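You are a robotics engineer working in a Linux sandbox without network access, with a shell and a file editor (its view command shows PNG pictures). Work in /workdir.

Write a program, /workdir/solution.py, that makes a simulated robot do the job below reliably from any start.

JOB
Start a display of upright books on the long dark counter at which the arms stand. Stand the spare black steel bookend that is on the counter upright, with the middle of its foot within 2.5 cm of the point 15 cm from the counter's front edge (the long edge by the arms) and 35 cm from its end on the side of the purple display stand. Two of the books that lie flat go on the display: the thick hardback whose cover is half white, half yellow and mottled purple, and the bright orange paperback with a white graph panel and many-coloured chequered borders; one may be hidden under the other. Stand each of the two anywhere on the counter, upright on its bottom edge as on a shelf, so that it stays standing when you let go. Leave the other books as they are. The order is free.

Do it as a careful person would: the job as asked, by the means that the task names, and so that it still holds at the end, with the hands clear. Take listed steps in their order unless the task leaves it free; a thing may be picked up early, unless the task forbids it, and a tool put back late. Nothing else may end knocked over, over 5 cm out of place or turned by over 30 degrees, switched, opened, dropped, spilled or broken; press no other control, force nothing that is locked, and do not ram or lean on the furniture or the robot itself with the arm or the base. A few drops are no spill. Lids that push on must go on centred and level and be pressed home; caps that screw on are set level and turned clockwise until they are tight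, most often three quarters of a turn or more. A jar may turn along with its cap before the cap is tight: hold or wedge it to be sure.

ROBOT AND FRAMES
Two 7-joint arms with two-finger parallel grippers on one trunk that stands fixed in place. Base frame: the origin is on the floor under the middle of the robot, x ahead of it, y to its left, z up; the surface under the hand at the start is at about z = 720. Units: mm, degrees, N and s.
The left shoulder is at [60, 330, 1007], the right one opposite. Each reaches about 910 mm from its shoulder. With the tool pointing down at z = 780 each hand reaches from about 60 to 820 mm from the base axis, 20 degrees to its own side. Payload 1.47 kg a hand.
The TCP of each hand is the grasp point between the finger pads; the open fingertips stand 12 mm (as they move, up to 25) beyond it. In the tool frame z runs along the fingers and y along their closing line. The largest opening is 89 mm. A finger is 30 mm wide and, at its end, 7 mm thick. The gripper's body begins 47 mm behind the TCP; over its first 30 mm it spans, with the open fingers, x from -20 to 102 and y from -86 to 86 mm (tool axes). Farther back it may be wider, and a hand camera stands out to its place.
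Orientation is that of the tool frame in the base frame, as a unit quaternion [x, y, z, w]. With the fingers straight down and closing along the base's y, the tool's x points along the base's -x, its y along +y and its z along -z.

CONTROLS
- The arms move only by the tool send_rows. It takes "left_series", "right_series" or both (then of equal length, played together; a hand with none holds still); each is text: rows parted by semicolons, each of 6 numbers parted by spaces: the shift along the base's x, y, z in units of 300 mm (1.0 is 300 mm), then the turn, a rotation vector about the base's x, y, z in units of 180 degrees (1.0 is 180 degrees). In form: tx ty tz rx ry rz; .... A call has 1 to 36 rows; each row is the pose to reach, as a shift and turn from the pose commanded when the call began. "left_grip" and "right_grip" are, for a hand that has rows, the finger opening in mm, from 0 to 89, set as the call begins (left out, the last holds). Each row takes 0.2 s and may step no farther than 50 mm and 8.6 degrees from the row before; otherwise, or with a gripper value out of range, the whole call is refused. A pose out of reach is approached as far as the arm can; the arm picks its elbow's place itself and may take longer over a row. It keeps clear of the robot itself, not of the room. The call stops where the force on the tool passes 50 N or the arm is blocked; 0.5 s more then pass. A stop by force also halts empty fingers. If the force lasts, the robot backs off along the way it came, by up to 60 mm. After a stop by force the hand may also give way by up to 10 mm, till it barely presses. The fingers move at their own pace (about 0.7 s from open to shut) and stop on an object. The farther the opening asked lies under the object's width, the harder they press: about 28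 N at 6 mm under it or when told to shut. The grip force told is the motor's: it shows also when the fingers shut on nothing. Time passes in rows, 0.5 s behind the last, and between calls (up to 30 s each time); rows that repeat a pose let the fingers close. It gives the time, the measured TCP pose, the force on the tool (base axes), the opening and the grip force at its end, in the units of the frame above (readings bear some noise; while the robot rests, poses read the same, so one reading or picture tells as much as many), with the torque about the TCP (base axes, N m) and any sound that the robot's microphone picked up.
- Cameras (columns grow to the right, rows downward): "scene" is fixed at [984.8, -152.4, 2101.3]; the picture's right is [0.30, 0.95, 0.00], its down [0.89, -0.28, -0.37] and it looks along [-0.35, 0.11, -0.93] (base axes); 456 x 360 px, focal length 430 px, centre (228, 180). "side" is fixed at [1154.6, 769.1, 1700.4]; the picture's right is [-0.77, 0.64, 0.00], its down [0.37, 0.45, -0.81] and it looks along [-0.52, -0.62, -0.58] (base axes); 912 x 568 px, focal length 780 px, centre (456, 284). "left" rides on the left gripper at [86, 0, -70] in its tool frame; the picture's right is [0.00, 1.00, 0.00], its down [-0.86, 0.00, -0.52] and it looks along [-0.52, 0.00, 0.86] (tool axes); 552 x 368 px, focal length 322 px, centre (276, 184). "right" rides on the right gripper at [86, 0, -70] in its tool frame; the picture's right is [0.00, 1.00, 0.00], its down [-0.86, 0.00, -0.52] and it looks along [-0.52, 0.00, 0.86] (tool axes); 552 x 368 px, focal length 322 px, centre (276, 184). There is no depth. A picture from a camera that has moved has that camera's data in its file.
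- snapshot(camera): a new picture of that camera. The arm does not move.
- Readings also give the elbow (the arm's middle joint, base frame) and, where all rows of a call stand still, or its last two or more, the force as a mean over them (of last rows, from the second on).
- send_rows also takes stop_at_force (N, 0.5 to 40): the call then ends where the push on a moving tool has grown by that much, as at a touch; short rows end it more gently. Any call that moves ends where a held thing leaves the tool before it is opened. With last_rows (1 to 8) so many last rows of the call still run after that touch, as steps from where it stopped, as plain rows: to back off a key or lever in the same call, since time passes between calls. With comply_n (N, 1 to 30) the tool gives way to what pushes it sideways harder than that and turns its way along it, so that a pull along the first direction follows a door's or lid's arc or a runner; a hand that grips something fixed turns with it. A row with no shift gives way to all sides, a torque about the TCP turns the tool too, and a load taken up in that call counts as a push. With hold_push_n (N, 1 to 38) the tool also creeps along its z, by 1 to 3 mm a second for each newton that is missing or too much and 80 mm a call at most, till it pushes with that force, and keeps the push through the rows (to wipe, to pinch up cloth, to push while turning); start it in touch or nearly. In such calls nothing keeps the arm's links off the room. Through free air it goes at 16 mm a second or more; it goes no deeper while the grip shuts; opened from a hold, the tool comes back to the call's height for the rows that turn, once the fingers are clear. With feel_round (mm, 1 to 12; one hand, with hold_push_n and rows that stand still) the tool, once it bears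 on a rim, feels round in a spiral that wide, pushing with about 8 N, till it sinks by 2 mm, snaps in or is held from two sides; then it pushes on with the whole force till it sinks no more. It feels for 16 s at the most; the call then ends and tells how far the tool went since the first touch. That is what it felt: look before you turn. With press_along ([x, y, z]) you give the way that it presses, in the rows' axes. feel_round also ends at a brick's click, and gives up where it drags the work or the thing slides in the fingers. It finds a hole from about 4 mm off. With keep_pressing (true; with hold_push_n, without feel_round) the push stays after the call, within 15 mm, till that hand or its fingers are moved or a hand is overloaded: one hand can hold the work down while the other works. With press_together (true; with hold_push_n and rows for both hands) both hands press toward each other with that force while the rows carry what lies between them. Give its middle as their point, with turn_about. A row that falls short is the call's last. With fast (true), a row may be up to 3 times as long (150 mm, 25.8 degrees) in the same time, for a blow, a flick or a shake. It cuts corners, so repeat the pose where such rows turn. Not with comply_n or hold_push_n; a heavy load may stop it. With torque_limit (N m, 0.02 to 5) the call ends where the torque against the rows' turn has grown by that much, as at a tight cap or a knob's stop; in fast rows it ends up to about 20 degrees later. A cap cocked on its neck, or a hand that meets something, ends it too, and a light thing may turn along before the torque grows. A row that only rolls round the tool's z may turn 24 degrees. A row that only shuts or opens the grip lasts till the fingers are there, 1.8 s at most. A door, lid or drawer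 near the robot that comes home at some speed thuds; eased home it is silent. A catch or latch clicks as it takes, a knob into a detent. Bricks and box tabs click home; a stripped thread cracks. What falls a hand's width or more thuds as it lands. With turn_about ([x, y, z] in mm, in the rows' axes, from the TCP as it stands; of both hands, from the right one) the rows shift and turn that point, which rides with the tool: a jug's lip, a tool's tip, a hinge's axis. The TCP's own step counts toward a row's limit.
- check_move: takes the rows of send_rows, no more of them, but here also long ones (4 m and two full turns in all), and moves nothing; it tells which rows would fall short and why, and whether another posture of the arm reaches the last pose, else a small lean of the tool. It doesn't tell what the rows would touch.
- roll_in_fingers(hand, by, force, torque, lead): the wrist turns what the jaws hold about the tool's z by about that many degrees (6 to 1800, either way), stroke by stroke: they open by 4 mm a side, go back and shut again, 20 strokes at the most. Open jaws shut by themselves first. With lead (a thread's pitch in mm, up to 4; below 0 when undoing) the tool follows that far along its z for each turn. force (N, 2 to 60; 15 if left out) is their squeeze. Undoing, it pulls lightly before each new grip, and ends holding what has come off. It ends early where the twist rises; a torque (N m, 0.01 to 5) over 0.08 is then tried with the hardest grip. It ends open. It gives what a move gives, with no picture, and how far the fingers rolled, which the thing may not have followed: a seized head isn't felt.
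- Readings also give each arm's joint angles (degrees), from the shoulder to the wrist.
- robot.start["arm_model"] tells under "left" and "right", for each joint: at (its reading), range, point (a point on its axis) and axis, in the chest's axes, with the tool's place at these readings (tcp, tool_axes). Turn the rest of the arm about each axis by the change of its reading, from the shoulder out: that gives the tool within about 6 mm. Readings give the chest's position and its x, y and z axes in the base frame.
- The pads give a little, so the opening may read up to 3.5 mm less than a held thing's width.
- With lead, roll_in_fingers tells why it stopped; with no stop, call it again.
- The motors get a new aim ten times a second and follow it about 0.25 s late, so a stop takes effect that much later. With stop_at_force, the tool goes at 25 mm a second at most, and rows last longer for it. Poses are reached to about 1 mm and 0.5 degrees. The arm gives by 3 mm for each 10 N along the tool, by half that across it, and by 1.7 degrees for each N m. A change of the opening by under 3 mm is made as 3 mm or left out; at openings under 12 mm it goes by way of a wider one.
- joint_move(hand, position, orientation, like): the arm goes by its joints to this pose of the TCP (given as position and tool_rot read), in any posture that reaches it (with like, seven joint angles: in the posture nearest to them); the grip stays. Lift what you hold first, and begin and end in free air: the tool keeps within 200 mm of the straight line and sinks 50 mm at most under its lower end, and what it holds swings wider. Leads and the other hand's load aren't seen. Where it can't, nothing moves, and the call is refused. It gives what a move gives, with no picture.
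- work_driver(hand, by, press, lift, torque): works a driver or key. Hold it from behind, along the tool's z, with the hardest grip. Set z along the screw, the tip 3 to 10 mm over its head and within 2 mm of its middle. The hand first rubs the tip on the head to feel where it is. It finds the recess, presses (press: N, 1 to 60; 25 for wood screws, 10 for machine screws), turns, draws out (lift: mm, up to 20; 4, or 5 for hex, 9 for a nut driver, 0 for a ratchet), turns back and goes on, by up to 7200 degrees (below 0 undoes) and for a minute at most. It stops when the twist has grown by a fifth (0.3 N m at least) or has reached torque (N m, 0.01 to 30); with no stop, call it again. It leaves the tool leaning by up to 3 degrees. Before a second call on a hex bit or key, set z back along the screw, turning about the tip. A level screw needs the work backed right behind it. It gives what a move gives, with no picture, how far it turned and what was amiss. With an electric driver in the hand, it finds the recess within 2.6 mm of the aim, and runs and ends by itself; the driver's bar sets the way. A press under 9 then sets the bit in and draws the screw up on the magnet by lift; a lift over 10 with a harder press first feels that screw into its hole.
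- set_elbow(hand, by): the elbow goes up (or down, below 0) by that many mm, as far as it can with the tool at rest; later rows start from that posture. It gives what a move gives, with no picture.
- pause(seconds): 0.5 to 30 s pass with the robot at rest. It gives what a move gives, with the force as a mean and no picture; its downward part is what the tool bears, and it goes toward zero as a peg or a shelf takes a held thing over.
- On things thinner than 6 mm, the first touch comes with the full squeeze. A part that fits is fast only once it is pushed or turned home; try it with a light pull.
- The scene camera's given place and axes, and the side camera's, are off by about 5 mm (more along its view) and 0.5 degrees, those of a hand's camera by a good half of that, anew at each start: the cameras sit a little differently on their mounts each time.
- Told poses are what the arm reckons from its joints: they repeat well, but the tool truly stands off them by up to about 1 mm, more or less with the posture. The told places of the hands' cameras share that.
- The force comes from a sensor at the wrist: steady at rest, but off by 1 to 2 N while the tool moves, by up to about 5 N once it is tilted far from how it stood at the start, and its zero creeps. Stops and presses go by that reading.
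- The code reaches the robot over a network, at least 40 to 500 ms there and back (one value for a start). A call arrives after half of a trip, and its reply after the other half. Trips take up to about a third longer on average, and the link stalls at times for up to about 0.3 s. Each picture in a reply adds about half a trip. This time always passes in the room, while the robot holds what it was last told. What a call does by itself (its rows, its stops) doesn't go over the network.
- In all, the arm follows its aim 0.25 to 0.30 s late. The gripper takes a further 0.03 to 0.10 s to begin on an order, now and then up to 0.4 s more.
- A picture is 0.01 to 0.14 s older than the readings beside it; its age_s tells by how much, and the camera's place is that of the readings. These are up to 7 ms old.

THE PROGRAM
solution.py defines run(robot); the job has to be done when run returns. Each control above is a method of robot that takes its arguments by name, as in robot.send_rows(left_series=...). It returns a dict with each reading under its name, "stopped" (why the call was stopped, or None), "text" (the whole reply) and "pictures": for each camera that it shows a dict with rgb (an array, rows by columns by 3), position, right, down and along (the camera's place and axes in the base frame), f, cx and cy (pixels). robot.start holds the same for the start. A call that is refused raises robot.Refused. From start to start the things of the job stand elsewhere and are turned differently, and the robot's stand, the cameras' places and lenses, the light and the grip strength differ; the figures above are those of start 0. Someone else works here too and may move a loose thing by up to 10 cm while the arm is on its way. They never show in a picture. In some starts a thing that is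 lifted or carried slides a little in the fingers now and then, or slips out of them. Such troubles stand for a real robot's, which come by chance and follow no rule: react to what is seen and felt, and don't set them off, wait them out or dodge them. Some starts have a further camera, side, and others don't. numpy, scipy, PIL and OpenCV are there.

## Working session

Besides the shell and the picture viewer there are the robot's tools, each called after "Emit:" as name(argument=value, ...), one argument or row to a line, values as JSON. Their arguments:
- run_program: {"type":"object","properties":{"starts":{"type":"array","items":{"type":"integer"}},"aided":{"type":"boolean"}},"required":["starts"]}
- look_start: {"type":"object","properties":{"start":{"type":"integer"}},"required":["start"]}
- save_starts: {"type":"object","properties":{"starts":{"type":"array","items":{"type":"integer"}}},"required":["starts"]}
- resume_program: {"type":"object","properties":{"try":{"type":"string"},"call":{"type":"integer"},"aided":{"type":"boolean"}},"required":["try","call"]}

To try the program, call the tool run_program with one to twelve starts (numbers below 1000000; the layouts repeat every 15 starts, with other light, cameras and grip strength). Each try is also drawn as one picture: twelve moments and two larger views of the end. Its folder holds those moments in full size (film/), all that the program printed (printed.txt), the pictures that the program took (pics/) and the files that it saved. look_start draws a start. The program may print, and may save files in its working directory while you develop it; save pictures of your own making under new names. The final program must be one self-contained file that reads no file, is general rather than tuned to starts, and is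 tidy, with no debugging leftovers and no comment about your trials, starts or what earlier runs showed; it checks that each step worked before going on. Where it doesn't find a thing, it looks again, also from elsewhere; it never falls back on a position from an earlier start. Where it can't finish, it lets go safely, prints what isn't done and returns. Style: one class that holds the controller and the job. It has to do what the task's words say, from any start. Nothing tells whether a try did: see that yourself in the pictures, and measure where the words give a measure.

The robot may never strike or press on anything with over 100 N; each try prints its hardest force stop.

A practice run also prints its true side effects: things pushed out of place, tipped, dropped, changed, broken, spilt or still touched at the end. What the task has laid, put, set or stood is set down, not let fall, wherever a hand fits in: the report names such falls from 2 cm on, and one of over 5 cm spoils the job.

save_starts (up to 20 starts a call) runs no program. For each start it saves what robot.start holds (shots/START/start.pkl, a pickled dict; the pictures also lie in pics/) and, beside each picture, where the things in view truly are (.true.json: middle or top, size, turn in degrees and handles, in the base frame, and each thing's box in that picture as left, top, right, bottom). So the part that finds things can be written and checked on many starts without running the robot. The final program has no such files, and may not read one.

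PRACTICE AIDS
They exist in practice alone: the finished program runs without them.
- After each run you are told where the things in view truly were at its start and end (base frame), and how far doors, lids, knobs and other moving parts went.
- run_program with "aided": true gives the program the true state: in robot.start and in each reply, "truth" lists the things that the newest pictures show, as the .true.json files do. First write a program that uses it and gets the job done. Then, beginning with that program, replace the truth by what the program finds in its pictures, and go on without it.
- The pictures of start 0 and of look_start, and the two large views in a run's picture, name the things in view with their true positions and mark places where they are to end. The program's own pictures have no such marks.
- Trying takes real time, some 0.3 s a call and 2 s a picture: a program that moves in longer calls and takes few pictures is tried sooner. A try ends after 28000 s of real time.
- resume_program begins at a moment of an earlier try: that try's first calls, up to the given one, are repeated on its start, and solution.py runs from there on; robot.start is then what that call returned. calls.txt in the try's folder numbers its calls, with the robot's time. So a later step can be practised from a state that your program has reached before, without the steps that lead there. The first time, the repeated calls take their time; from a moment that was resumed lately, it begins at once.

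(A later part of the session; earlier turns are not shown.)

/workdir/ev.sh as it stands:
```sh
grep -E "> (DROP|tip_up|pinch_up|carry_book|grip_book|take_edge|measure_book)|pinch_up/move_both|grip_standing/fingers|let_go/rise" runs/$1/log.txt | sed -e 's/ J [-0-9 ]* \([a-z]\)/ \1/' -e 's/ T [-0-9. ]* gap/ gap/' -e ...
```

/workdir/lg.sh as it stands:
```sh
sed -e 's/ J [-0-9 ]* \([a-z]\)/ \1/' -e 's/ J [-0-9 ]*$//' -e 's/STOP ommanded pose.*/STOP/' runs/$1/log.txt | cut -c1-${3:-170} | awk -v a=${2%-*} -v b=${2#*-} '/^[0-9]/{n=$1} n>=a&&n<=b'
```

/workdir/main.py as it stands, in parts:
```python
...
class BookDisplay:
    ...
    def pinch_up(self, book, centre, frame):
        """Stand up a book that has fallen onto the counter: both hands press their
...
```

Emit:
run_program(
  starts=[117,118,121,115,114],
  aided=true,
)

```text
start 117: the program ran to its end; ended at 240 s after 132 calls; force stops 0; side effects: book century was pushed out of place; picture: runs/017_start117/film.png
truly, at the start (base frame, mm): spare bookend middle [374.0, 334.0, 817.0], turned -98.0 degrees; table top top [647.0, 0.0, 720.0], turned -90.0 degrees; writing handbook hardback middle [779.0, -125.0, 821.0], turned 90.0 degrees; highland journeys paperback middle [820.0, -120.0, 790.0], turned 90.0 degrees; slip pad middle [598.0, 400.0, 724.0], turned 2.0 degrees; back half of the writing handbook hardback middle [779.0, -125.0, 840.0], turned to -0.0 degrees (shut 0.0, open 178.0); ink pad middle [584.0, 540.0, 727.0], turned -90.0 degrees; back half of the highland journeys paperback middle [820.0, -120.0, 805.0], turned to -0.0 degrees (shut 0.0, open 178.0); ink pad lid middle [658.0, 540.0, 723.0], turned to 178.0 degrees (shut 0.0, open 178.0)
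truly, at the end (base frame, mm): spare bookend middle [445.0, 278.0, 817.0], turned -90.0 degrees; table top top [647.0, 0.0, 720.0], turned -90.0 degrees; writing handbook hardback middle [468.0, 86.0, 729.0], turned 20.0 degrees; highland journeys paperback middle [909.0, -137.0, 789.0], turned 95.0 degrees; back half of the writing handbook hardback middle [468.0, 86.0, 748.0], turned to -0.0 degrees (shut 0.0, open 178.0)
truly, parts that move: back half of the writing handbook hardback turns from 0 (shut) to 178 (open) degrees: -0 at the start, -0 to -0 on the way, -0 at the end; back half of the highland journeys paperback turns from 0 (shut) to 178 (open) degrees: -0 at the start, -0 to -0 on the way, -0 at the end; ink pad lid turns from 0 (shut) to 178 (open) degrees: 178 at the start, 178 to 178 on the way, 178 at the end; barcode scanner trigger turns from 0 (shut) to 12 (open) degrees: -0 at the start, -0 to -0 on the way, -0 at the end; back half of the business basics paperback turns from 0 (shut) to 178 (open) degrees: -0 at the start, -0 to -0 on the way, -0 at the end; back half of the hundred years paperback turns from 0 (shut) to 178 (open) degrees: -0 at the start, -0 to -0 on the way, -0 at the end; front half of the school diaries paperback turns from 0 (shut) to 178 (open) degrees: -0 at the start, -0 to -0 on the way, -0 at the end; back half of the world letters paperback turns from 0 (shut) to 178 (open) degrees: -0 at the start, -0 to -0 on the way, -0 at the end
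Stopped: the hardback is not seen standing
Not done: hardback, paperback

start 118: the program ran to its end; ended at 302 s after 149 calls; force stops 0; side effects: none; picture: runs/017_start118/film.png
truly, at the start (base frame, mm): spare bookend middle [288.0, 288.0, 817.0], turned 58.0 degrees; table top top [547.0, -50.0, 720.0], turned -90.0 degrees; writing handbook hardback middle [679.0, -175.0, 821.0], turned 90.0 degrees; highland journeys paperback middle [720.0, -170.0, 790.0], turned 90.0 degrees; slip pad middle [498.0, 350.0, 724.0], turned 2.0 degrees; back half of the writing handbook hardback middle [679.0, -175.0, 840.0], turned to -0.0 degrees (shut 0.0, open 178.0); ink pad middle [484.0, 490.0, 727.0], turned -90.0 degrees; ink pad lid middle [558.0, 490.0, 723.0], turned to 178.0 degrees (shut 0.0, open 178.0); back half of the highland journeys paperback middle [720.0, -170.0, 805.0], turned to -0.0 degrees (shut 0.0, open 178.0); rubber stamp middle [630.0, 510.0, 759.0], turned -80.0 degrees; back half of the world letters paperback middle [768.0, 71.0, 761.0], turned to -0.0 degrees (shut 0.0, open 178.0); world letters paperback middle [768.0, 71.0, 754.0], turned -48.0 degrees; back half of the business basics paperback middle [767.0, -165.0, 776.0], turned to -0.0 degrees (shut 0.0, open 178.0); back half of the hundred years paperback middle [749.0, -163.0, 753.0], turned to -0.0 degrees (shut 0.0, open 178.0); front half of the home almanac paperback middle [782.0, 108.0, 730.0], turned to -0.0 degrees (shut 0.0, open 178.0); business basics paperback middle [768.0, -166.0, 765.0], turned -80.0 degrees
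truly, at the end (base frame, mm): spare bookend middle [341.0, 224.0, 817.0], turned 90.0 degrees; table top top [547.0, -50.0, 720.0], turned -90.0 degrees; writing handbook hardback middle [379.0, 82.0, 826.0], turned 0.0 degrees; highland journeys paperback middle [387.0, -50.0, 828.0], turned -1.0 degrees; barcode scanner trigger middle [491.0, -625.0, 845.0], turned to -0.0 degrees (shut 0.0, open 12.0); barcode scanner middle [525.0, -625.0, 816.0], turned -90.0 degrees; sponge middle [480.0, -520.0, 736.0]
truly, parts that move: back half of the writing handbook hardback turns from 0 (shut) to 178 (open) degrees: -0 at the start, -0 to -0 on the way, 0 at the end; ink pad lid turns from 0 (shut) to 178 (open) degrees: 178 at the start, 178 to 178 on the way, 178 at the end; back half of the highland journeys paperback turns from 0 (shut) to 178 (open) degrees: -0 at the start, -0 to -0 on the way, -0 at the end; back half of the world letters paperback turns from 0 (shut) to 178 (open) degrees: -0 at the start, -0 to -0 on the way, -0 at the end; back half of the business basics paperback turns from 0 (shut) to 178 (open) degrees: -0 at the start, -0 to -0 on the way, -0 at the end; back half of the hundred years paperback turns from 0 (shut) to 178 (open) degrees: -0 at the start, -0 to -0 on the way, -0 at the end; front half of the home almanac paperback turns from 0 (shut) to 178 (open) degrees: -0 at the start, -0 to -0 on the way, -0 at the end; barcode scanner trigger turns from 0 (shut) to 12 (open) degrees: -0 at the start, -0 to -0 on the way, -0 at the end
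The display stands.

start 121: the program ran to its end; ended at 402 s after 187 calls; force stops 0; side effects: none; picture: runs/017_start121/film.png
truly, at the start (base frame, mm): spare bookend middle [410.0, 100.0, 817.0], turned 61.0 degrees; table top top [597.0, -100.0, 720.0], turned -90.0 degrees; writing handbook hardback middle [729.0, -225.0, 821.0], turned 90.0 degrees; highland journeys paperback middle [770.0, -220.0, 790.0], turned 90.0 degrees; slip pad middle [548.0, 300.0, 724.0], turned 2.0 degrees; back half of the writing handbook hardback middle [729.0, -225.0, 840.0], turned to -0.0 degrees (shut 0.0, open 178.0); ink pad middle [534.0, 440.0, 727.0], turned -90.0 degrees; back half of the highland journeys paperback middle [770.0, -220.0, 805.0], turned to -0.0 degrees (shut 0.0, open 178.0); ink pad lid middle [608.0, 440.0, 723.0], turned to 178.0 degrees (shut 0.0, open 178.0)
truly, at the end (base frame, mm): spare bookend middle [397.0, 178.0, 817.0], turned 90.0 degrees; table top top [597.0, -100.0, 720.0], turned -90.0 degrees; writing handbook hardback middle [395.0, 39.0, 826.0], turned 0.0 degrees; highland journeys paperback middle [434.0, -95.0, 828.0], turned 0.0 degrees; barcode scanner trigger middle [541.0, -675.0, 845.0], turned to -0.0 degrees (shut 0.0, open 12.0); barcode scanner middle [575.0, -675.0, 816.0], turned -90.0 degrees
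truly, parts that move: back half of the writing handbook hardback turns from 0 (shut) to 178 (open) degrees: -0 at the start, -0 to 0.4 on the way, -0 at the end; back half of the highland journeys paperback turns from 0 (shut) to 178 (open) degrees: -0 at the start, -0 to -0 on the way, -0 at the end; ink pad lid turns from 0 (shut) to 178 (open) degrees: 178 at the start, 178 to 178 on the way, 178 at the end; barcode scanner trigger turns from 0 (shut) to 12 (open) degrees: -0 at the start, -0 to -0 on the way, -0 at the end; back half of the world letters paperback turns from 0 (shut) to 178 (open) degrees: -0 at the start, -0 to -0 on the way, -0 at the end; back half of the business basics paperback turns from 0 (shut) to 178 (open) degrees: -0 at the start, -0 to -0 on the way, -0 at the end; back half of the hundred years paperback turns from 0 (shut) to 178 (open) degrees: -0 at the start, -0 to -0 on the way, -0 at the end; front half of the school diaries paperback turns from 0 (shut) to 178 (open) degrees: -0 at the start, -0 to -0 on the way, -0 at the end
The display stands.

start 115: the program ran to its end; ended at 326 s after 161 calls; force stops 0; side effects: none; picture: runs/017_start115/film.png
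truly, at the start (base frame, mm): spare bookend middle [340.0, -84.0, 817.0], turned 177.0 degrees; table top top [597.0, 0.0, 720.0], turned -90.0 degrees; writing handbook hardback middle [729.0, -125.0, 821.0], turned 90.0 degrees; highland journeys paperback middle [770.0, -120.0, 790.0], turned 90.0 degrees; back half of the writing handbook hardback middle [729.0, -125.0, 840.0], turned to -0.0 degrees (shut 0.0, open 178.0); sponge middle [530.0, -470.0, 736.0]; barcode scanner trigger middle [541.0, -575.0, 845.0], turned to -0.0 degrees (shut 0.0, open 12.0); barcode scanner middle [575.0, -575.0, 816.0], turned -90.0 degrees; back half of the highland journeys paperback middle [770.0, -120.0, 805.0], turned to -0.0 degrees (shut 0.0, open 178.0); slip pad middle [548.0, 400.0, 724.0], turned 2.0 degrees; back half of the hundred years paperback middle [799.0, -113.0, 753.0], turned to -0.0 degrees (shut 0.0, open 178.0); back half of the business basics paperback middle [817.0, -115.0, 776.0], turned to -0.0 degrees (shut 0.0, open 178.0); hundred years paperback middle [799.0, -113.0, 740.0], turned -120.0 degrees; business basics paperback middle [818.0, -116.0, 765.0], turned -80.0 degrees
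truly, at the end (base frame, mm): spare bookend middle [398.0, 273.0, 817.0], turned -90.0 degrees; table top top [597.0, 0.0, 720.0], turned -90.0 degrees; writing handbook hardback middle [403.0, 133.0, 826.0], turned 0.0 degrees; highland journeys paperback middle [428.0, 0.0, 828.0], turned 0.0 degrees; barcode scanner trigger middle [541.0, -575.0, 845.0], turned to -0.0 degrees (shut 0.0, open 12.0); barcode scanner middle [575.0, -575.0, 816.0], turned -90.0 degrees
truly, parts that move: back half of the writing handbook hardback turns from 0 (shut) to 178 (open) degrees: -0 at the start, -0 to -0 on the way, -0 at the end; barcode scanner trigger turns from 0 (shut) to 12 (open) degrees: -0 at the start, -0 to -0 on the way, -0 at the end; back half of the highland journeys paperback turns from 0 (shut) to 178 (open) degrees: -0 at the start, -0 to -0 on the way, -0 at the end; back half of the hundred years paperback turns from 0 (shut) to 178 (open) degrees: -0 at the start, -0 to -0 on the way, -0 at the end; back half of the business basics paperback turns from 0 (shut) to 178 (open) degrees: -0 at the start, -0 to -0 on the way, -0 at the end; ink pad lid turns from 0 (shut) to 178 (open) degrees: 178 at the start, 178 to 178 on the way, 178 at the end; front half of the school diaries paperback turns from 0 (shut) to 178 (open) degrees: -0 at the start, -0 to -0 on the way, -0 at the end; back half of the world letters paperback turns from 0 (shut) to 178 (open) degrees: -0 at the start, -0 to -0 on the way, -0 at the end
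The display stands.

start 114: the program ran to its end; ended at 286 s after 175 calls; force stops 0; side effects: none; picture: runs/017_start114/film.png
truly, at the start (base frame, mm): spare bookend middle [290.0, -18.0, 817.0], turned -50.0 degrees; table top top [547.0, -100.0, 720.0], turned -90.0 degrees; writing handbook hardback middle [679.0, -225.0, 821.0], turned 90.0 degrees; highland journeys paperback middle [720.0, -220.0, 790.0], turned 90.0 degrees; back half of the writing handbook hardback middle [679.0, -225.0, 840.0], turned to -0.0 degrees (shut 0.0, open 178.0); slip pad middle [498.0, 300.0, 724.0], turned 2.0 degrees; back half of the highland journeys paperback middle [720.0, -220.0, 805.0], turned to -0.0 degrees (shut 0.0, open 178.0); back half of the world letters paperback middle [768.0, 21.0, 761.0], turned to -0.0 degrees (shut 0.0, open 178.0); world letters paperback middle [768.0, 21.0, 754.0], turned -48.0 degrees; front half of the old prose paperback middle [792.0, 42.0, 746.0], turned to -0.0 degrees (shut 0.0, open 178.0); front half of the home almanac paperback middle [782.0, 58.0, 730.0], turned to -0.0 degrees (shut 0.0, open 178.0); old prose paperback middle [792.0, 42.0, 738.0], turned -43.0 degrees; home almanac paperback middle [782.0, 58.0, 723.0], turned -54.0 degrees
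truly, at the end (base frame, mm): spare bookend middle [329.0, 173.0, 817.0], turned -90.0 degrees; table top top [547.0, -100.0, 720.0], turned -90.0 degrees; writing handbook hardback middle [370.0, 32.0, 826.0], turned 0.0 degrees; highland journeys paperback middle [352.0, -101.0, 828.0], turned 0.0 degrees; barcode scanner trigger middle [491.0, -675.0, 845.0], turned to -0.0 degrees (shut 0.0, open 12.0); barcode scanner middle [525.0, -675.0, 816.0], turned -90.0 degrees; sponge middle [480.0, -570.0, 736.0]
truly, parts that move: back half of the writing handbook hardback turns from 0 (shut) to 178 (open) degrees: -0 at the start, -0 to -0 on the way, 0 at the end; back half of the highland journeys paperback turns from 0 (shut) to 178 (open) degrees: -0 at the start, -0 to -0 on the way, -0 at the end; back half of the world letters paperback turns from 0 (shut) to 178 (open) degrees: -0 at the start, -0 to -0 on the way, -0 at the end; front half of the old prose paperback turns from 0 (shut) to 178 (open) degrees: -0 at the start, -0 to -0 on the way, -0 at the end; front half of the home almanac paperback turns from 0 (shut) to 178 (open) degrees: -0 at the start, -0 to -0 on the way, -0 at the end; ink pad lid turns from 0 (shut) to 178 (open) degrees: 178 at the start, 178 to 178 on the way, 178 at the end; barcode scanner trigger turns from 0 (shut) to 12 (open) degrees: -0 at the start, -0 to -0 on the way, -0 at the end; back half of the business basics paperback turns from 0 (shut) to 178 (open) degrees: -0 at the start, -0 to -0 on the way, -0 at the end
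The display stands.
```

```bash
cd /workdir && sed -i 's/|let_go\/rise/|let_go\/rise|grip_book\/move.*gap 2[0-9]\\./' ev.sh; sh ev.sh 017_start117; n=$(grep -B1 DROP runs/017_start117/log.txt | head -1 | cut -d' ' -f1); sh lg.sh 017_start117 $n-$((n+12)) 160 | grep -v "^   >"; echo ...; grep -E "carry_book|stand_book/(set|fin|rise)" runs/017_start117/log.txt | sed -e 's/ J [-0-9 ]* \([a-z]\)/ \1/' -e 's/STOP.*/STOP/' | cut -c1-160 | tail -32; grep -c "pinch_up.*True" runs/017_*/log.txt
```

```text
   > measure_book hardback [[778.8, -123.8, 849.5], [1.0, -0.01, 0.0]] 
   > take_edge hardback True 
   > grip_book hardback True 
   > DROP hardback 3 12
   > tip_up hardback True 
   > carry_book hardback True 
82 stand_book/tip_up/bring r 158.5 617 -124 847 F -0.2 -0.2 -9 T 0.08 0.59 -0.01 gap 38.1 21 wr [685, -130, 836] y86 t0 rel [-1, -11, 69] 
83 stand_book/tip_up/bring r 161.3 444 -122 805 F 0.2 -0.8 -4.1 T -0.05 0.01 0.03 gap 89.0 0 wr [547, -122, 749] y90 t11 rel [35, -18, 110] 
84 tip_up/bring/fingers r 164.3 444 -122 805 F 0.1 -0.9 0.2 T -0.21 -0.04 -0.03 gap 39.7 22 wr [564, -127, 758] y91 t16 rel [37, -3, 124] 
85 tip_up/bring/bring r 166.8 501 -142 881 F -3.4 1.1 -0.1 T -0.33 -0.22 0.05 gap 38.4 21 wr [600, -139, 798] y87 t34 rel [37, 16, 123] 
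86 tip_up/bring/bring r 169.8 625 -184 931 F -11.2 2.6 17.7 T -0.25 -0.36 0.36 gap 46.1 21 wr [679, -166, 828] y81 t56 rel [34, 43, 104] 
87 set_down/feel/move r 171.2 625 -183 931 F -4.2 -0.1 1 T -0.14 -0.15 0.14 gap 46.1 21 wr [679, -165, 828] y81 t55 rel [34, 44, 103] STOP
88 carry_book/set_down/move r 172.2 625 -183 930 F -3.2 0.5 1 T -0.14 -0.16 0.1 gap 46.1 20 wr [679, -165, 828] y81 t55 rel [34, 44, 103] 
89 stand_book/carry_book/fingers r 173.9 625 -183 930 F -3 0.6 1.1 T -0.12 -0.18 0.08 gap 46.1 21 wr [679, -165, 828] y81 t55 rel [33, 44, 103] 
90 stand_book/carry_book/move r 176.2 625 -179 903 F -12.7 1.6 15.2 T -0.23 -0.75 0.16 gap 52.5 20 wr [689, -166, 814] y83 t45 rel [31, 53, 92] 
91 stand_book/carry_book/fingers r 177.8 626 -179 903 F -11.9 2 14.5 T -0.27 -0.78 0.14 gap 52.5 21 wr [689, -166, 814] y83 t45 rel [32, 52, 92] 
92 stand_book/carry_book/move r 180.1 625 -183 904 F -0.8 1.7 2.4 T -0.26 -0.81 0.2 gap 52.5 20 wr [689, -168, 815] y83 t45 rel [34, 53, 91] 
93 carry_book/bring/bring r 181.7 590 -123 905 F 1 -1 1.9 T -0.95 -0.73 -0.01 gap 52.5 21 wr [653, -128, 815] y68 t46 rel [32, 53, 91] 
94 set_down/feel/move r 183.3 588 -120 903 F -0.2 1.4 -1 T -0.39 -0.35 0.17 gap 51.8 20 wr [652, -126, 813] y69 t45 rel [31, 53, 91] STOP
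...
91 stand_book/carry_book/fingers r 177.8 626 -179 903 F -11.9 2 14.5 T -0.27 -0.78 0.14 gap 52.5 21 wr [689, -166, 814] y83 t45 rel [32, 52, 92] 
92 stand_book/carry_book/move r 180.1 625 -183 904 F -0.8 1.7 2.4 T -0.26 -0.81 0.2 gap 52.5 20 wr [689, -168, 815] y83 t45 rel [34, 53, 91] 
93 carry_book/bring/bring r 181.7 590 -123 905 F 1 -1 1.9 T -0.95 -0.73 -0.01 gap 52.5 21 wr [653, -128, 815] y68 t46 rel [32, 53, 91] 
95 carry_book/set_down/move r 184.3 589 -120 903 F -1.6 2.7 1.3 T -0.3 -0.24 0.16 gap 51.8 20 wr [652, -126, 813] y68 t45 rel [30, 52, 92] 
96 stand_book/carry_book/fingers r 186.0 589 -120 903 F -1.6 2.6 1.2 T -0.29 -0.25 0.15 gap 51.8 20 wr [652, -126, 813] y68 t45 rel [30, 52, 92] 
97 stand_book/carry_book/move r 187.2 591 -119 900 F -3.2 3.1 7.8 T -0.9 -0.7 0.02 gap 51.8 20 wr [655, -128, 811] y68 t43 rel [29, 52, 92] 
98 stand_book/carry_book/fingers r 188.8 590 -119 900 F -3.3 3.1 7.9 T -0.92 -0.69 0.03 gap 51.8 20 wr [655, -128, 811] y68 t43 rel [29, 52, 92] 
99 stand_book/carry_book/move r 190.3 589 -121 904 F 1.6 -0.5 -2.5 T -0.52 -0.41 0.08 gap 51.2 19 wr [653, -128, 813] y68 t45 rel [31, 53, 93] 
100 carry_book/bring/bring r 191.9 554 -59 909 F 0.2 -0.7 2 T -1 -0.49 0.03 gap 51.2 19 wr [612, -79, 816] y53 t47 rel [29, 53, 94] 
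102 carry_book/set_down/move r 194.5 553 -56 907 F -0.7 2.8 0.9 T -0.32 -0.14 0.17 gap 50.9 18 wr [612, -77, 814] y54 t46 rel [29, 52, 95] 
103 stand_book/carry_book/fingers r 196.1 553 -56 906 F -0.8 2.9 1.1 T -0.33 -0.15 0.16 gap 50.9 18 wr [612, -77, 814] y54 t46 rel [29, 52, 94] 
104 stand_book/carry_book/move r 197.4 552 -51 903 F -4.8 6.4 12 T -0.97 -0.4 0.02 gap 51.2 19 wr [611, -75, 812] y53 t45 rel [27, 52, 94] 
105 stand_book/carry_book/fingers r 199.0 552 -52 903 F -4.1 6.4 11.5 T -0.95 -0.33 0.02 gap 51.2 18 wr [611, -75, 812] y53 t45 rel [27, 52, 94] 
106 stand_book/carry_book/move r 200.4 553 -56 906 F 0.3 2.8 -0.4 T -0.25 -0.21 0.24 gap 51.2 18 wr [612, -78, 814] y53 t46 rel [28, 53, 94] 
107 carry_book/bring/bring r 202.1 517 1 906 F 1.1 -1.8 1.8 T -1.24 -0.4 0.06 gap 50.9 18 wr [568, -34, 814] y39 t46 rel [29, 52, 94] 
109 carry_book/set_down/move r 204.7 517 4 904 F 0.5 2.6 -0.4 T -0.28 -0.04 0.19 gap 50.9 18 wr [568, -33, 813] y39 t45 rel [28, 52, 94] 
110 stand_book/carry_book/fingers r 206.3 517 4 904 F 0.5 2.6 -0.4 T -0.28 -0.05 0.18 gap 50.9 18 wr [568, -33, 813] y39 t45 rel [28, 52, 94] 
111 stand_book/carry_book/move r 207.6 516 7 902 F -2.2 6 10 T -1.06 -0.09 0.01 gap 50.9 17 wr [568, -31, 811] y39 t44 rel [28, 52, 94] 
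112 stand_book/carry_book/fingers r 209.2 516 7 902 F -2.1 5.9 10 T -1.04 -0.12 0.02 gap 50.9 18 wr [568, -32, 811] y39 t44 rel [27, 53, 94] 
113 stand_book/carry_book/move r 210.6 517 3 905 F 1.2 1.8 -1.4 T -0.34 -0.1 0.22 gap 50.9 18 wr [568, -34, 813] y39 t45 rel [28, 52, 94] 
114 carry_book/bring/bring r 212.5 481 64 908 F 1.5 -1.8 2.6 T -1.42 -0.16 0.2 gap 50.6 17 wr [522, 18, 815] y25 t46 rel [29, 52, 94] 
116 carry_book/set_down/move r 215.2 480 68 905 F 0.6 2.8 1.1 T -0.38 0.06 0.15 gap 50.6 17 wr [521, 20, 813] y25 t46 rel [28, 52, 95] 
117 stand_book/carry_book/fingers r 216.9 480 68 905 F 0.8 2.8 1.1 T -0.4 0.07 0.15 gap 50.6 17 wr [521, 20, 813] y25 t46 rel [28, 52, 95] 
118 stand_book/carry_book/move r 218.1 480 72 902 F -0.8 6.3 11.2 T -1.15 0.08 0.04 gap 50.9 17 wr [521, 22, 811] y25 t44 rel [28, 52, 94] 
119 stand_book/carry_book/fingers r 219.7 480 71 902 F -0.6 6.3 11 T -1.15 0.06 0.05 gap 50.9 18 wr [521, 22, 811] y25 t44 rel [28, 52, 94] 
120 stand_book/carry_book/move r 221.1 481 67 905 F 1.3 2.1 -0.8 T -0.29 0 0.22 gap 50.9 18 wr [522, 19, 813] y25 t45 rel [28, 52, 94] 
121 carry_book/bring/bring r 222.8 443 126 907 F 1.5 -1.7 1.4 T -1.15 0.1 0.19 gap 50.9 18 wr [472, 71, 815] y11 t46 rel [29, 53, 94] 
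   > carry_book hardback True 
123 stand_book/set_down/move r 225.7 443 129 903 F 1.3 0.4 -1 T -0.46 0.09 0.18 gap 51.2 18 wr [471, 72, 812] y11 t45 rel [28, 53, 93] 
124 x/stand_book/fingers r 227.3 443 129 903 F 1.5 0.8 -0.6 T -0.46 0.09 0.19 gap 51.2 19 wr [471, 72, 812] y11 t45 rel [28, 53, 93] 
125 x/stand_book/fingers r 229.9 444 130 904 F -0.1 0.4 -0.2 T -0.05 -0.03 -0.01 gap 77.4 0 wr [468, 86, 729] y20 t0 rel [24, 37, 176] 
126 stand_book/rise/move r 232.8 444 130 1020 F 0 0.2 0.3 T -0.01 0 0 gap 77.4 0 sp [445, 278, 817] y-90 t0 rel [1, -156, 197] 
runs/017_start114/log.txt:0
runs/017_start115/log.txt:0
runs/017_start117/log.txt:0
runs/017_start118/log.txt:0
runs/017_start121/log.txt:1
```

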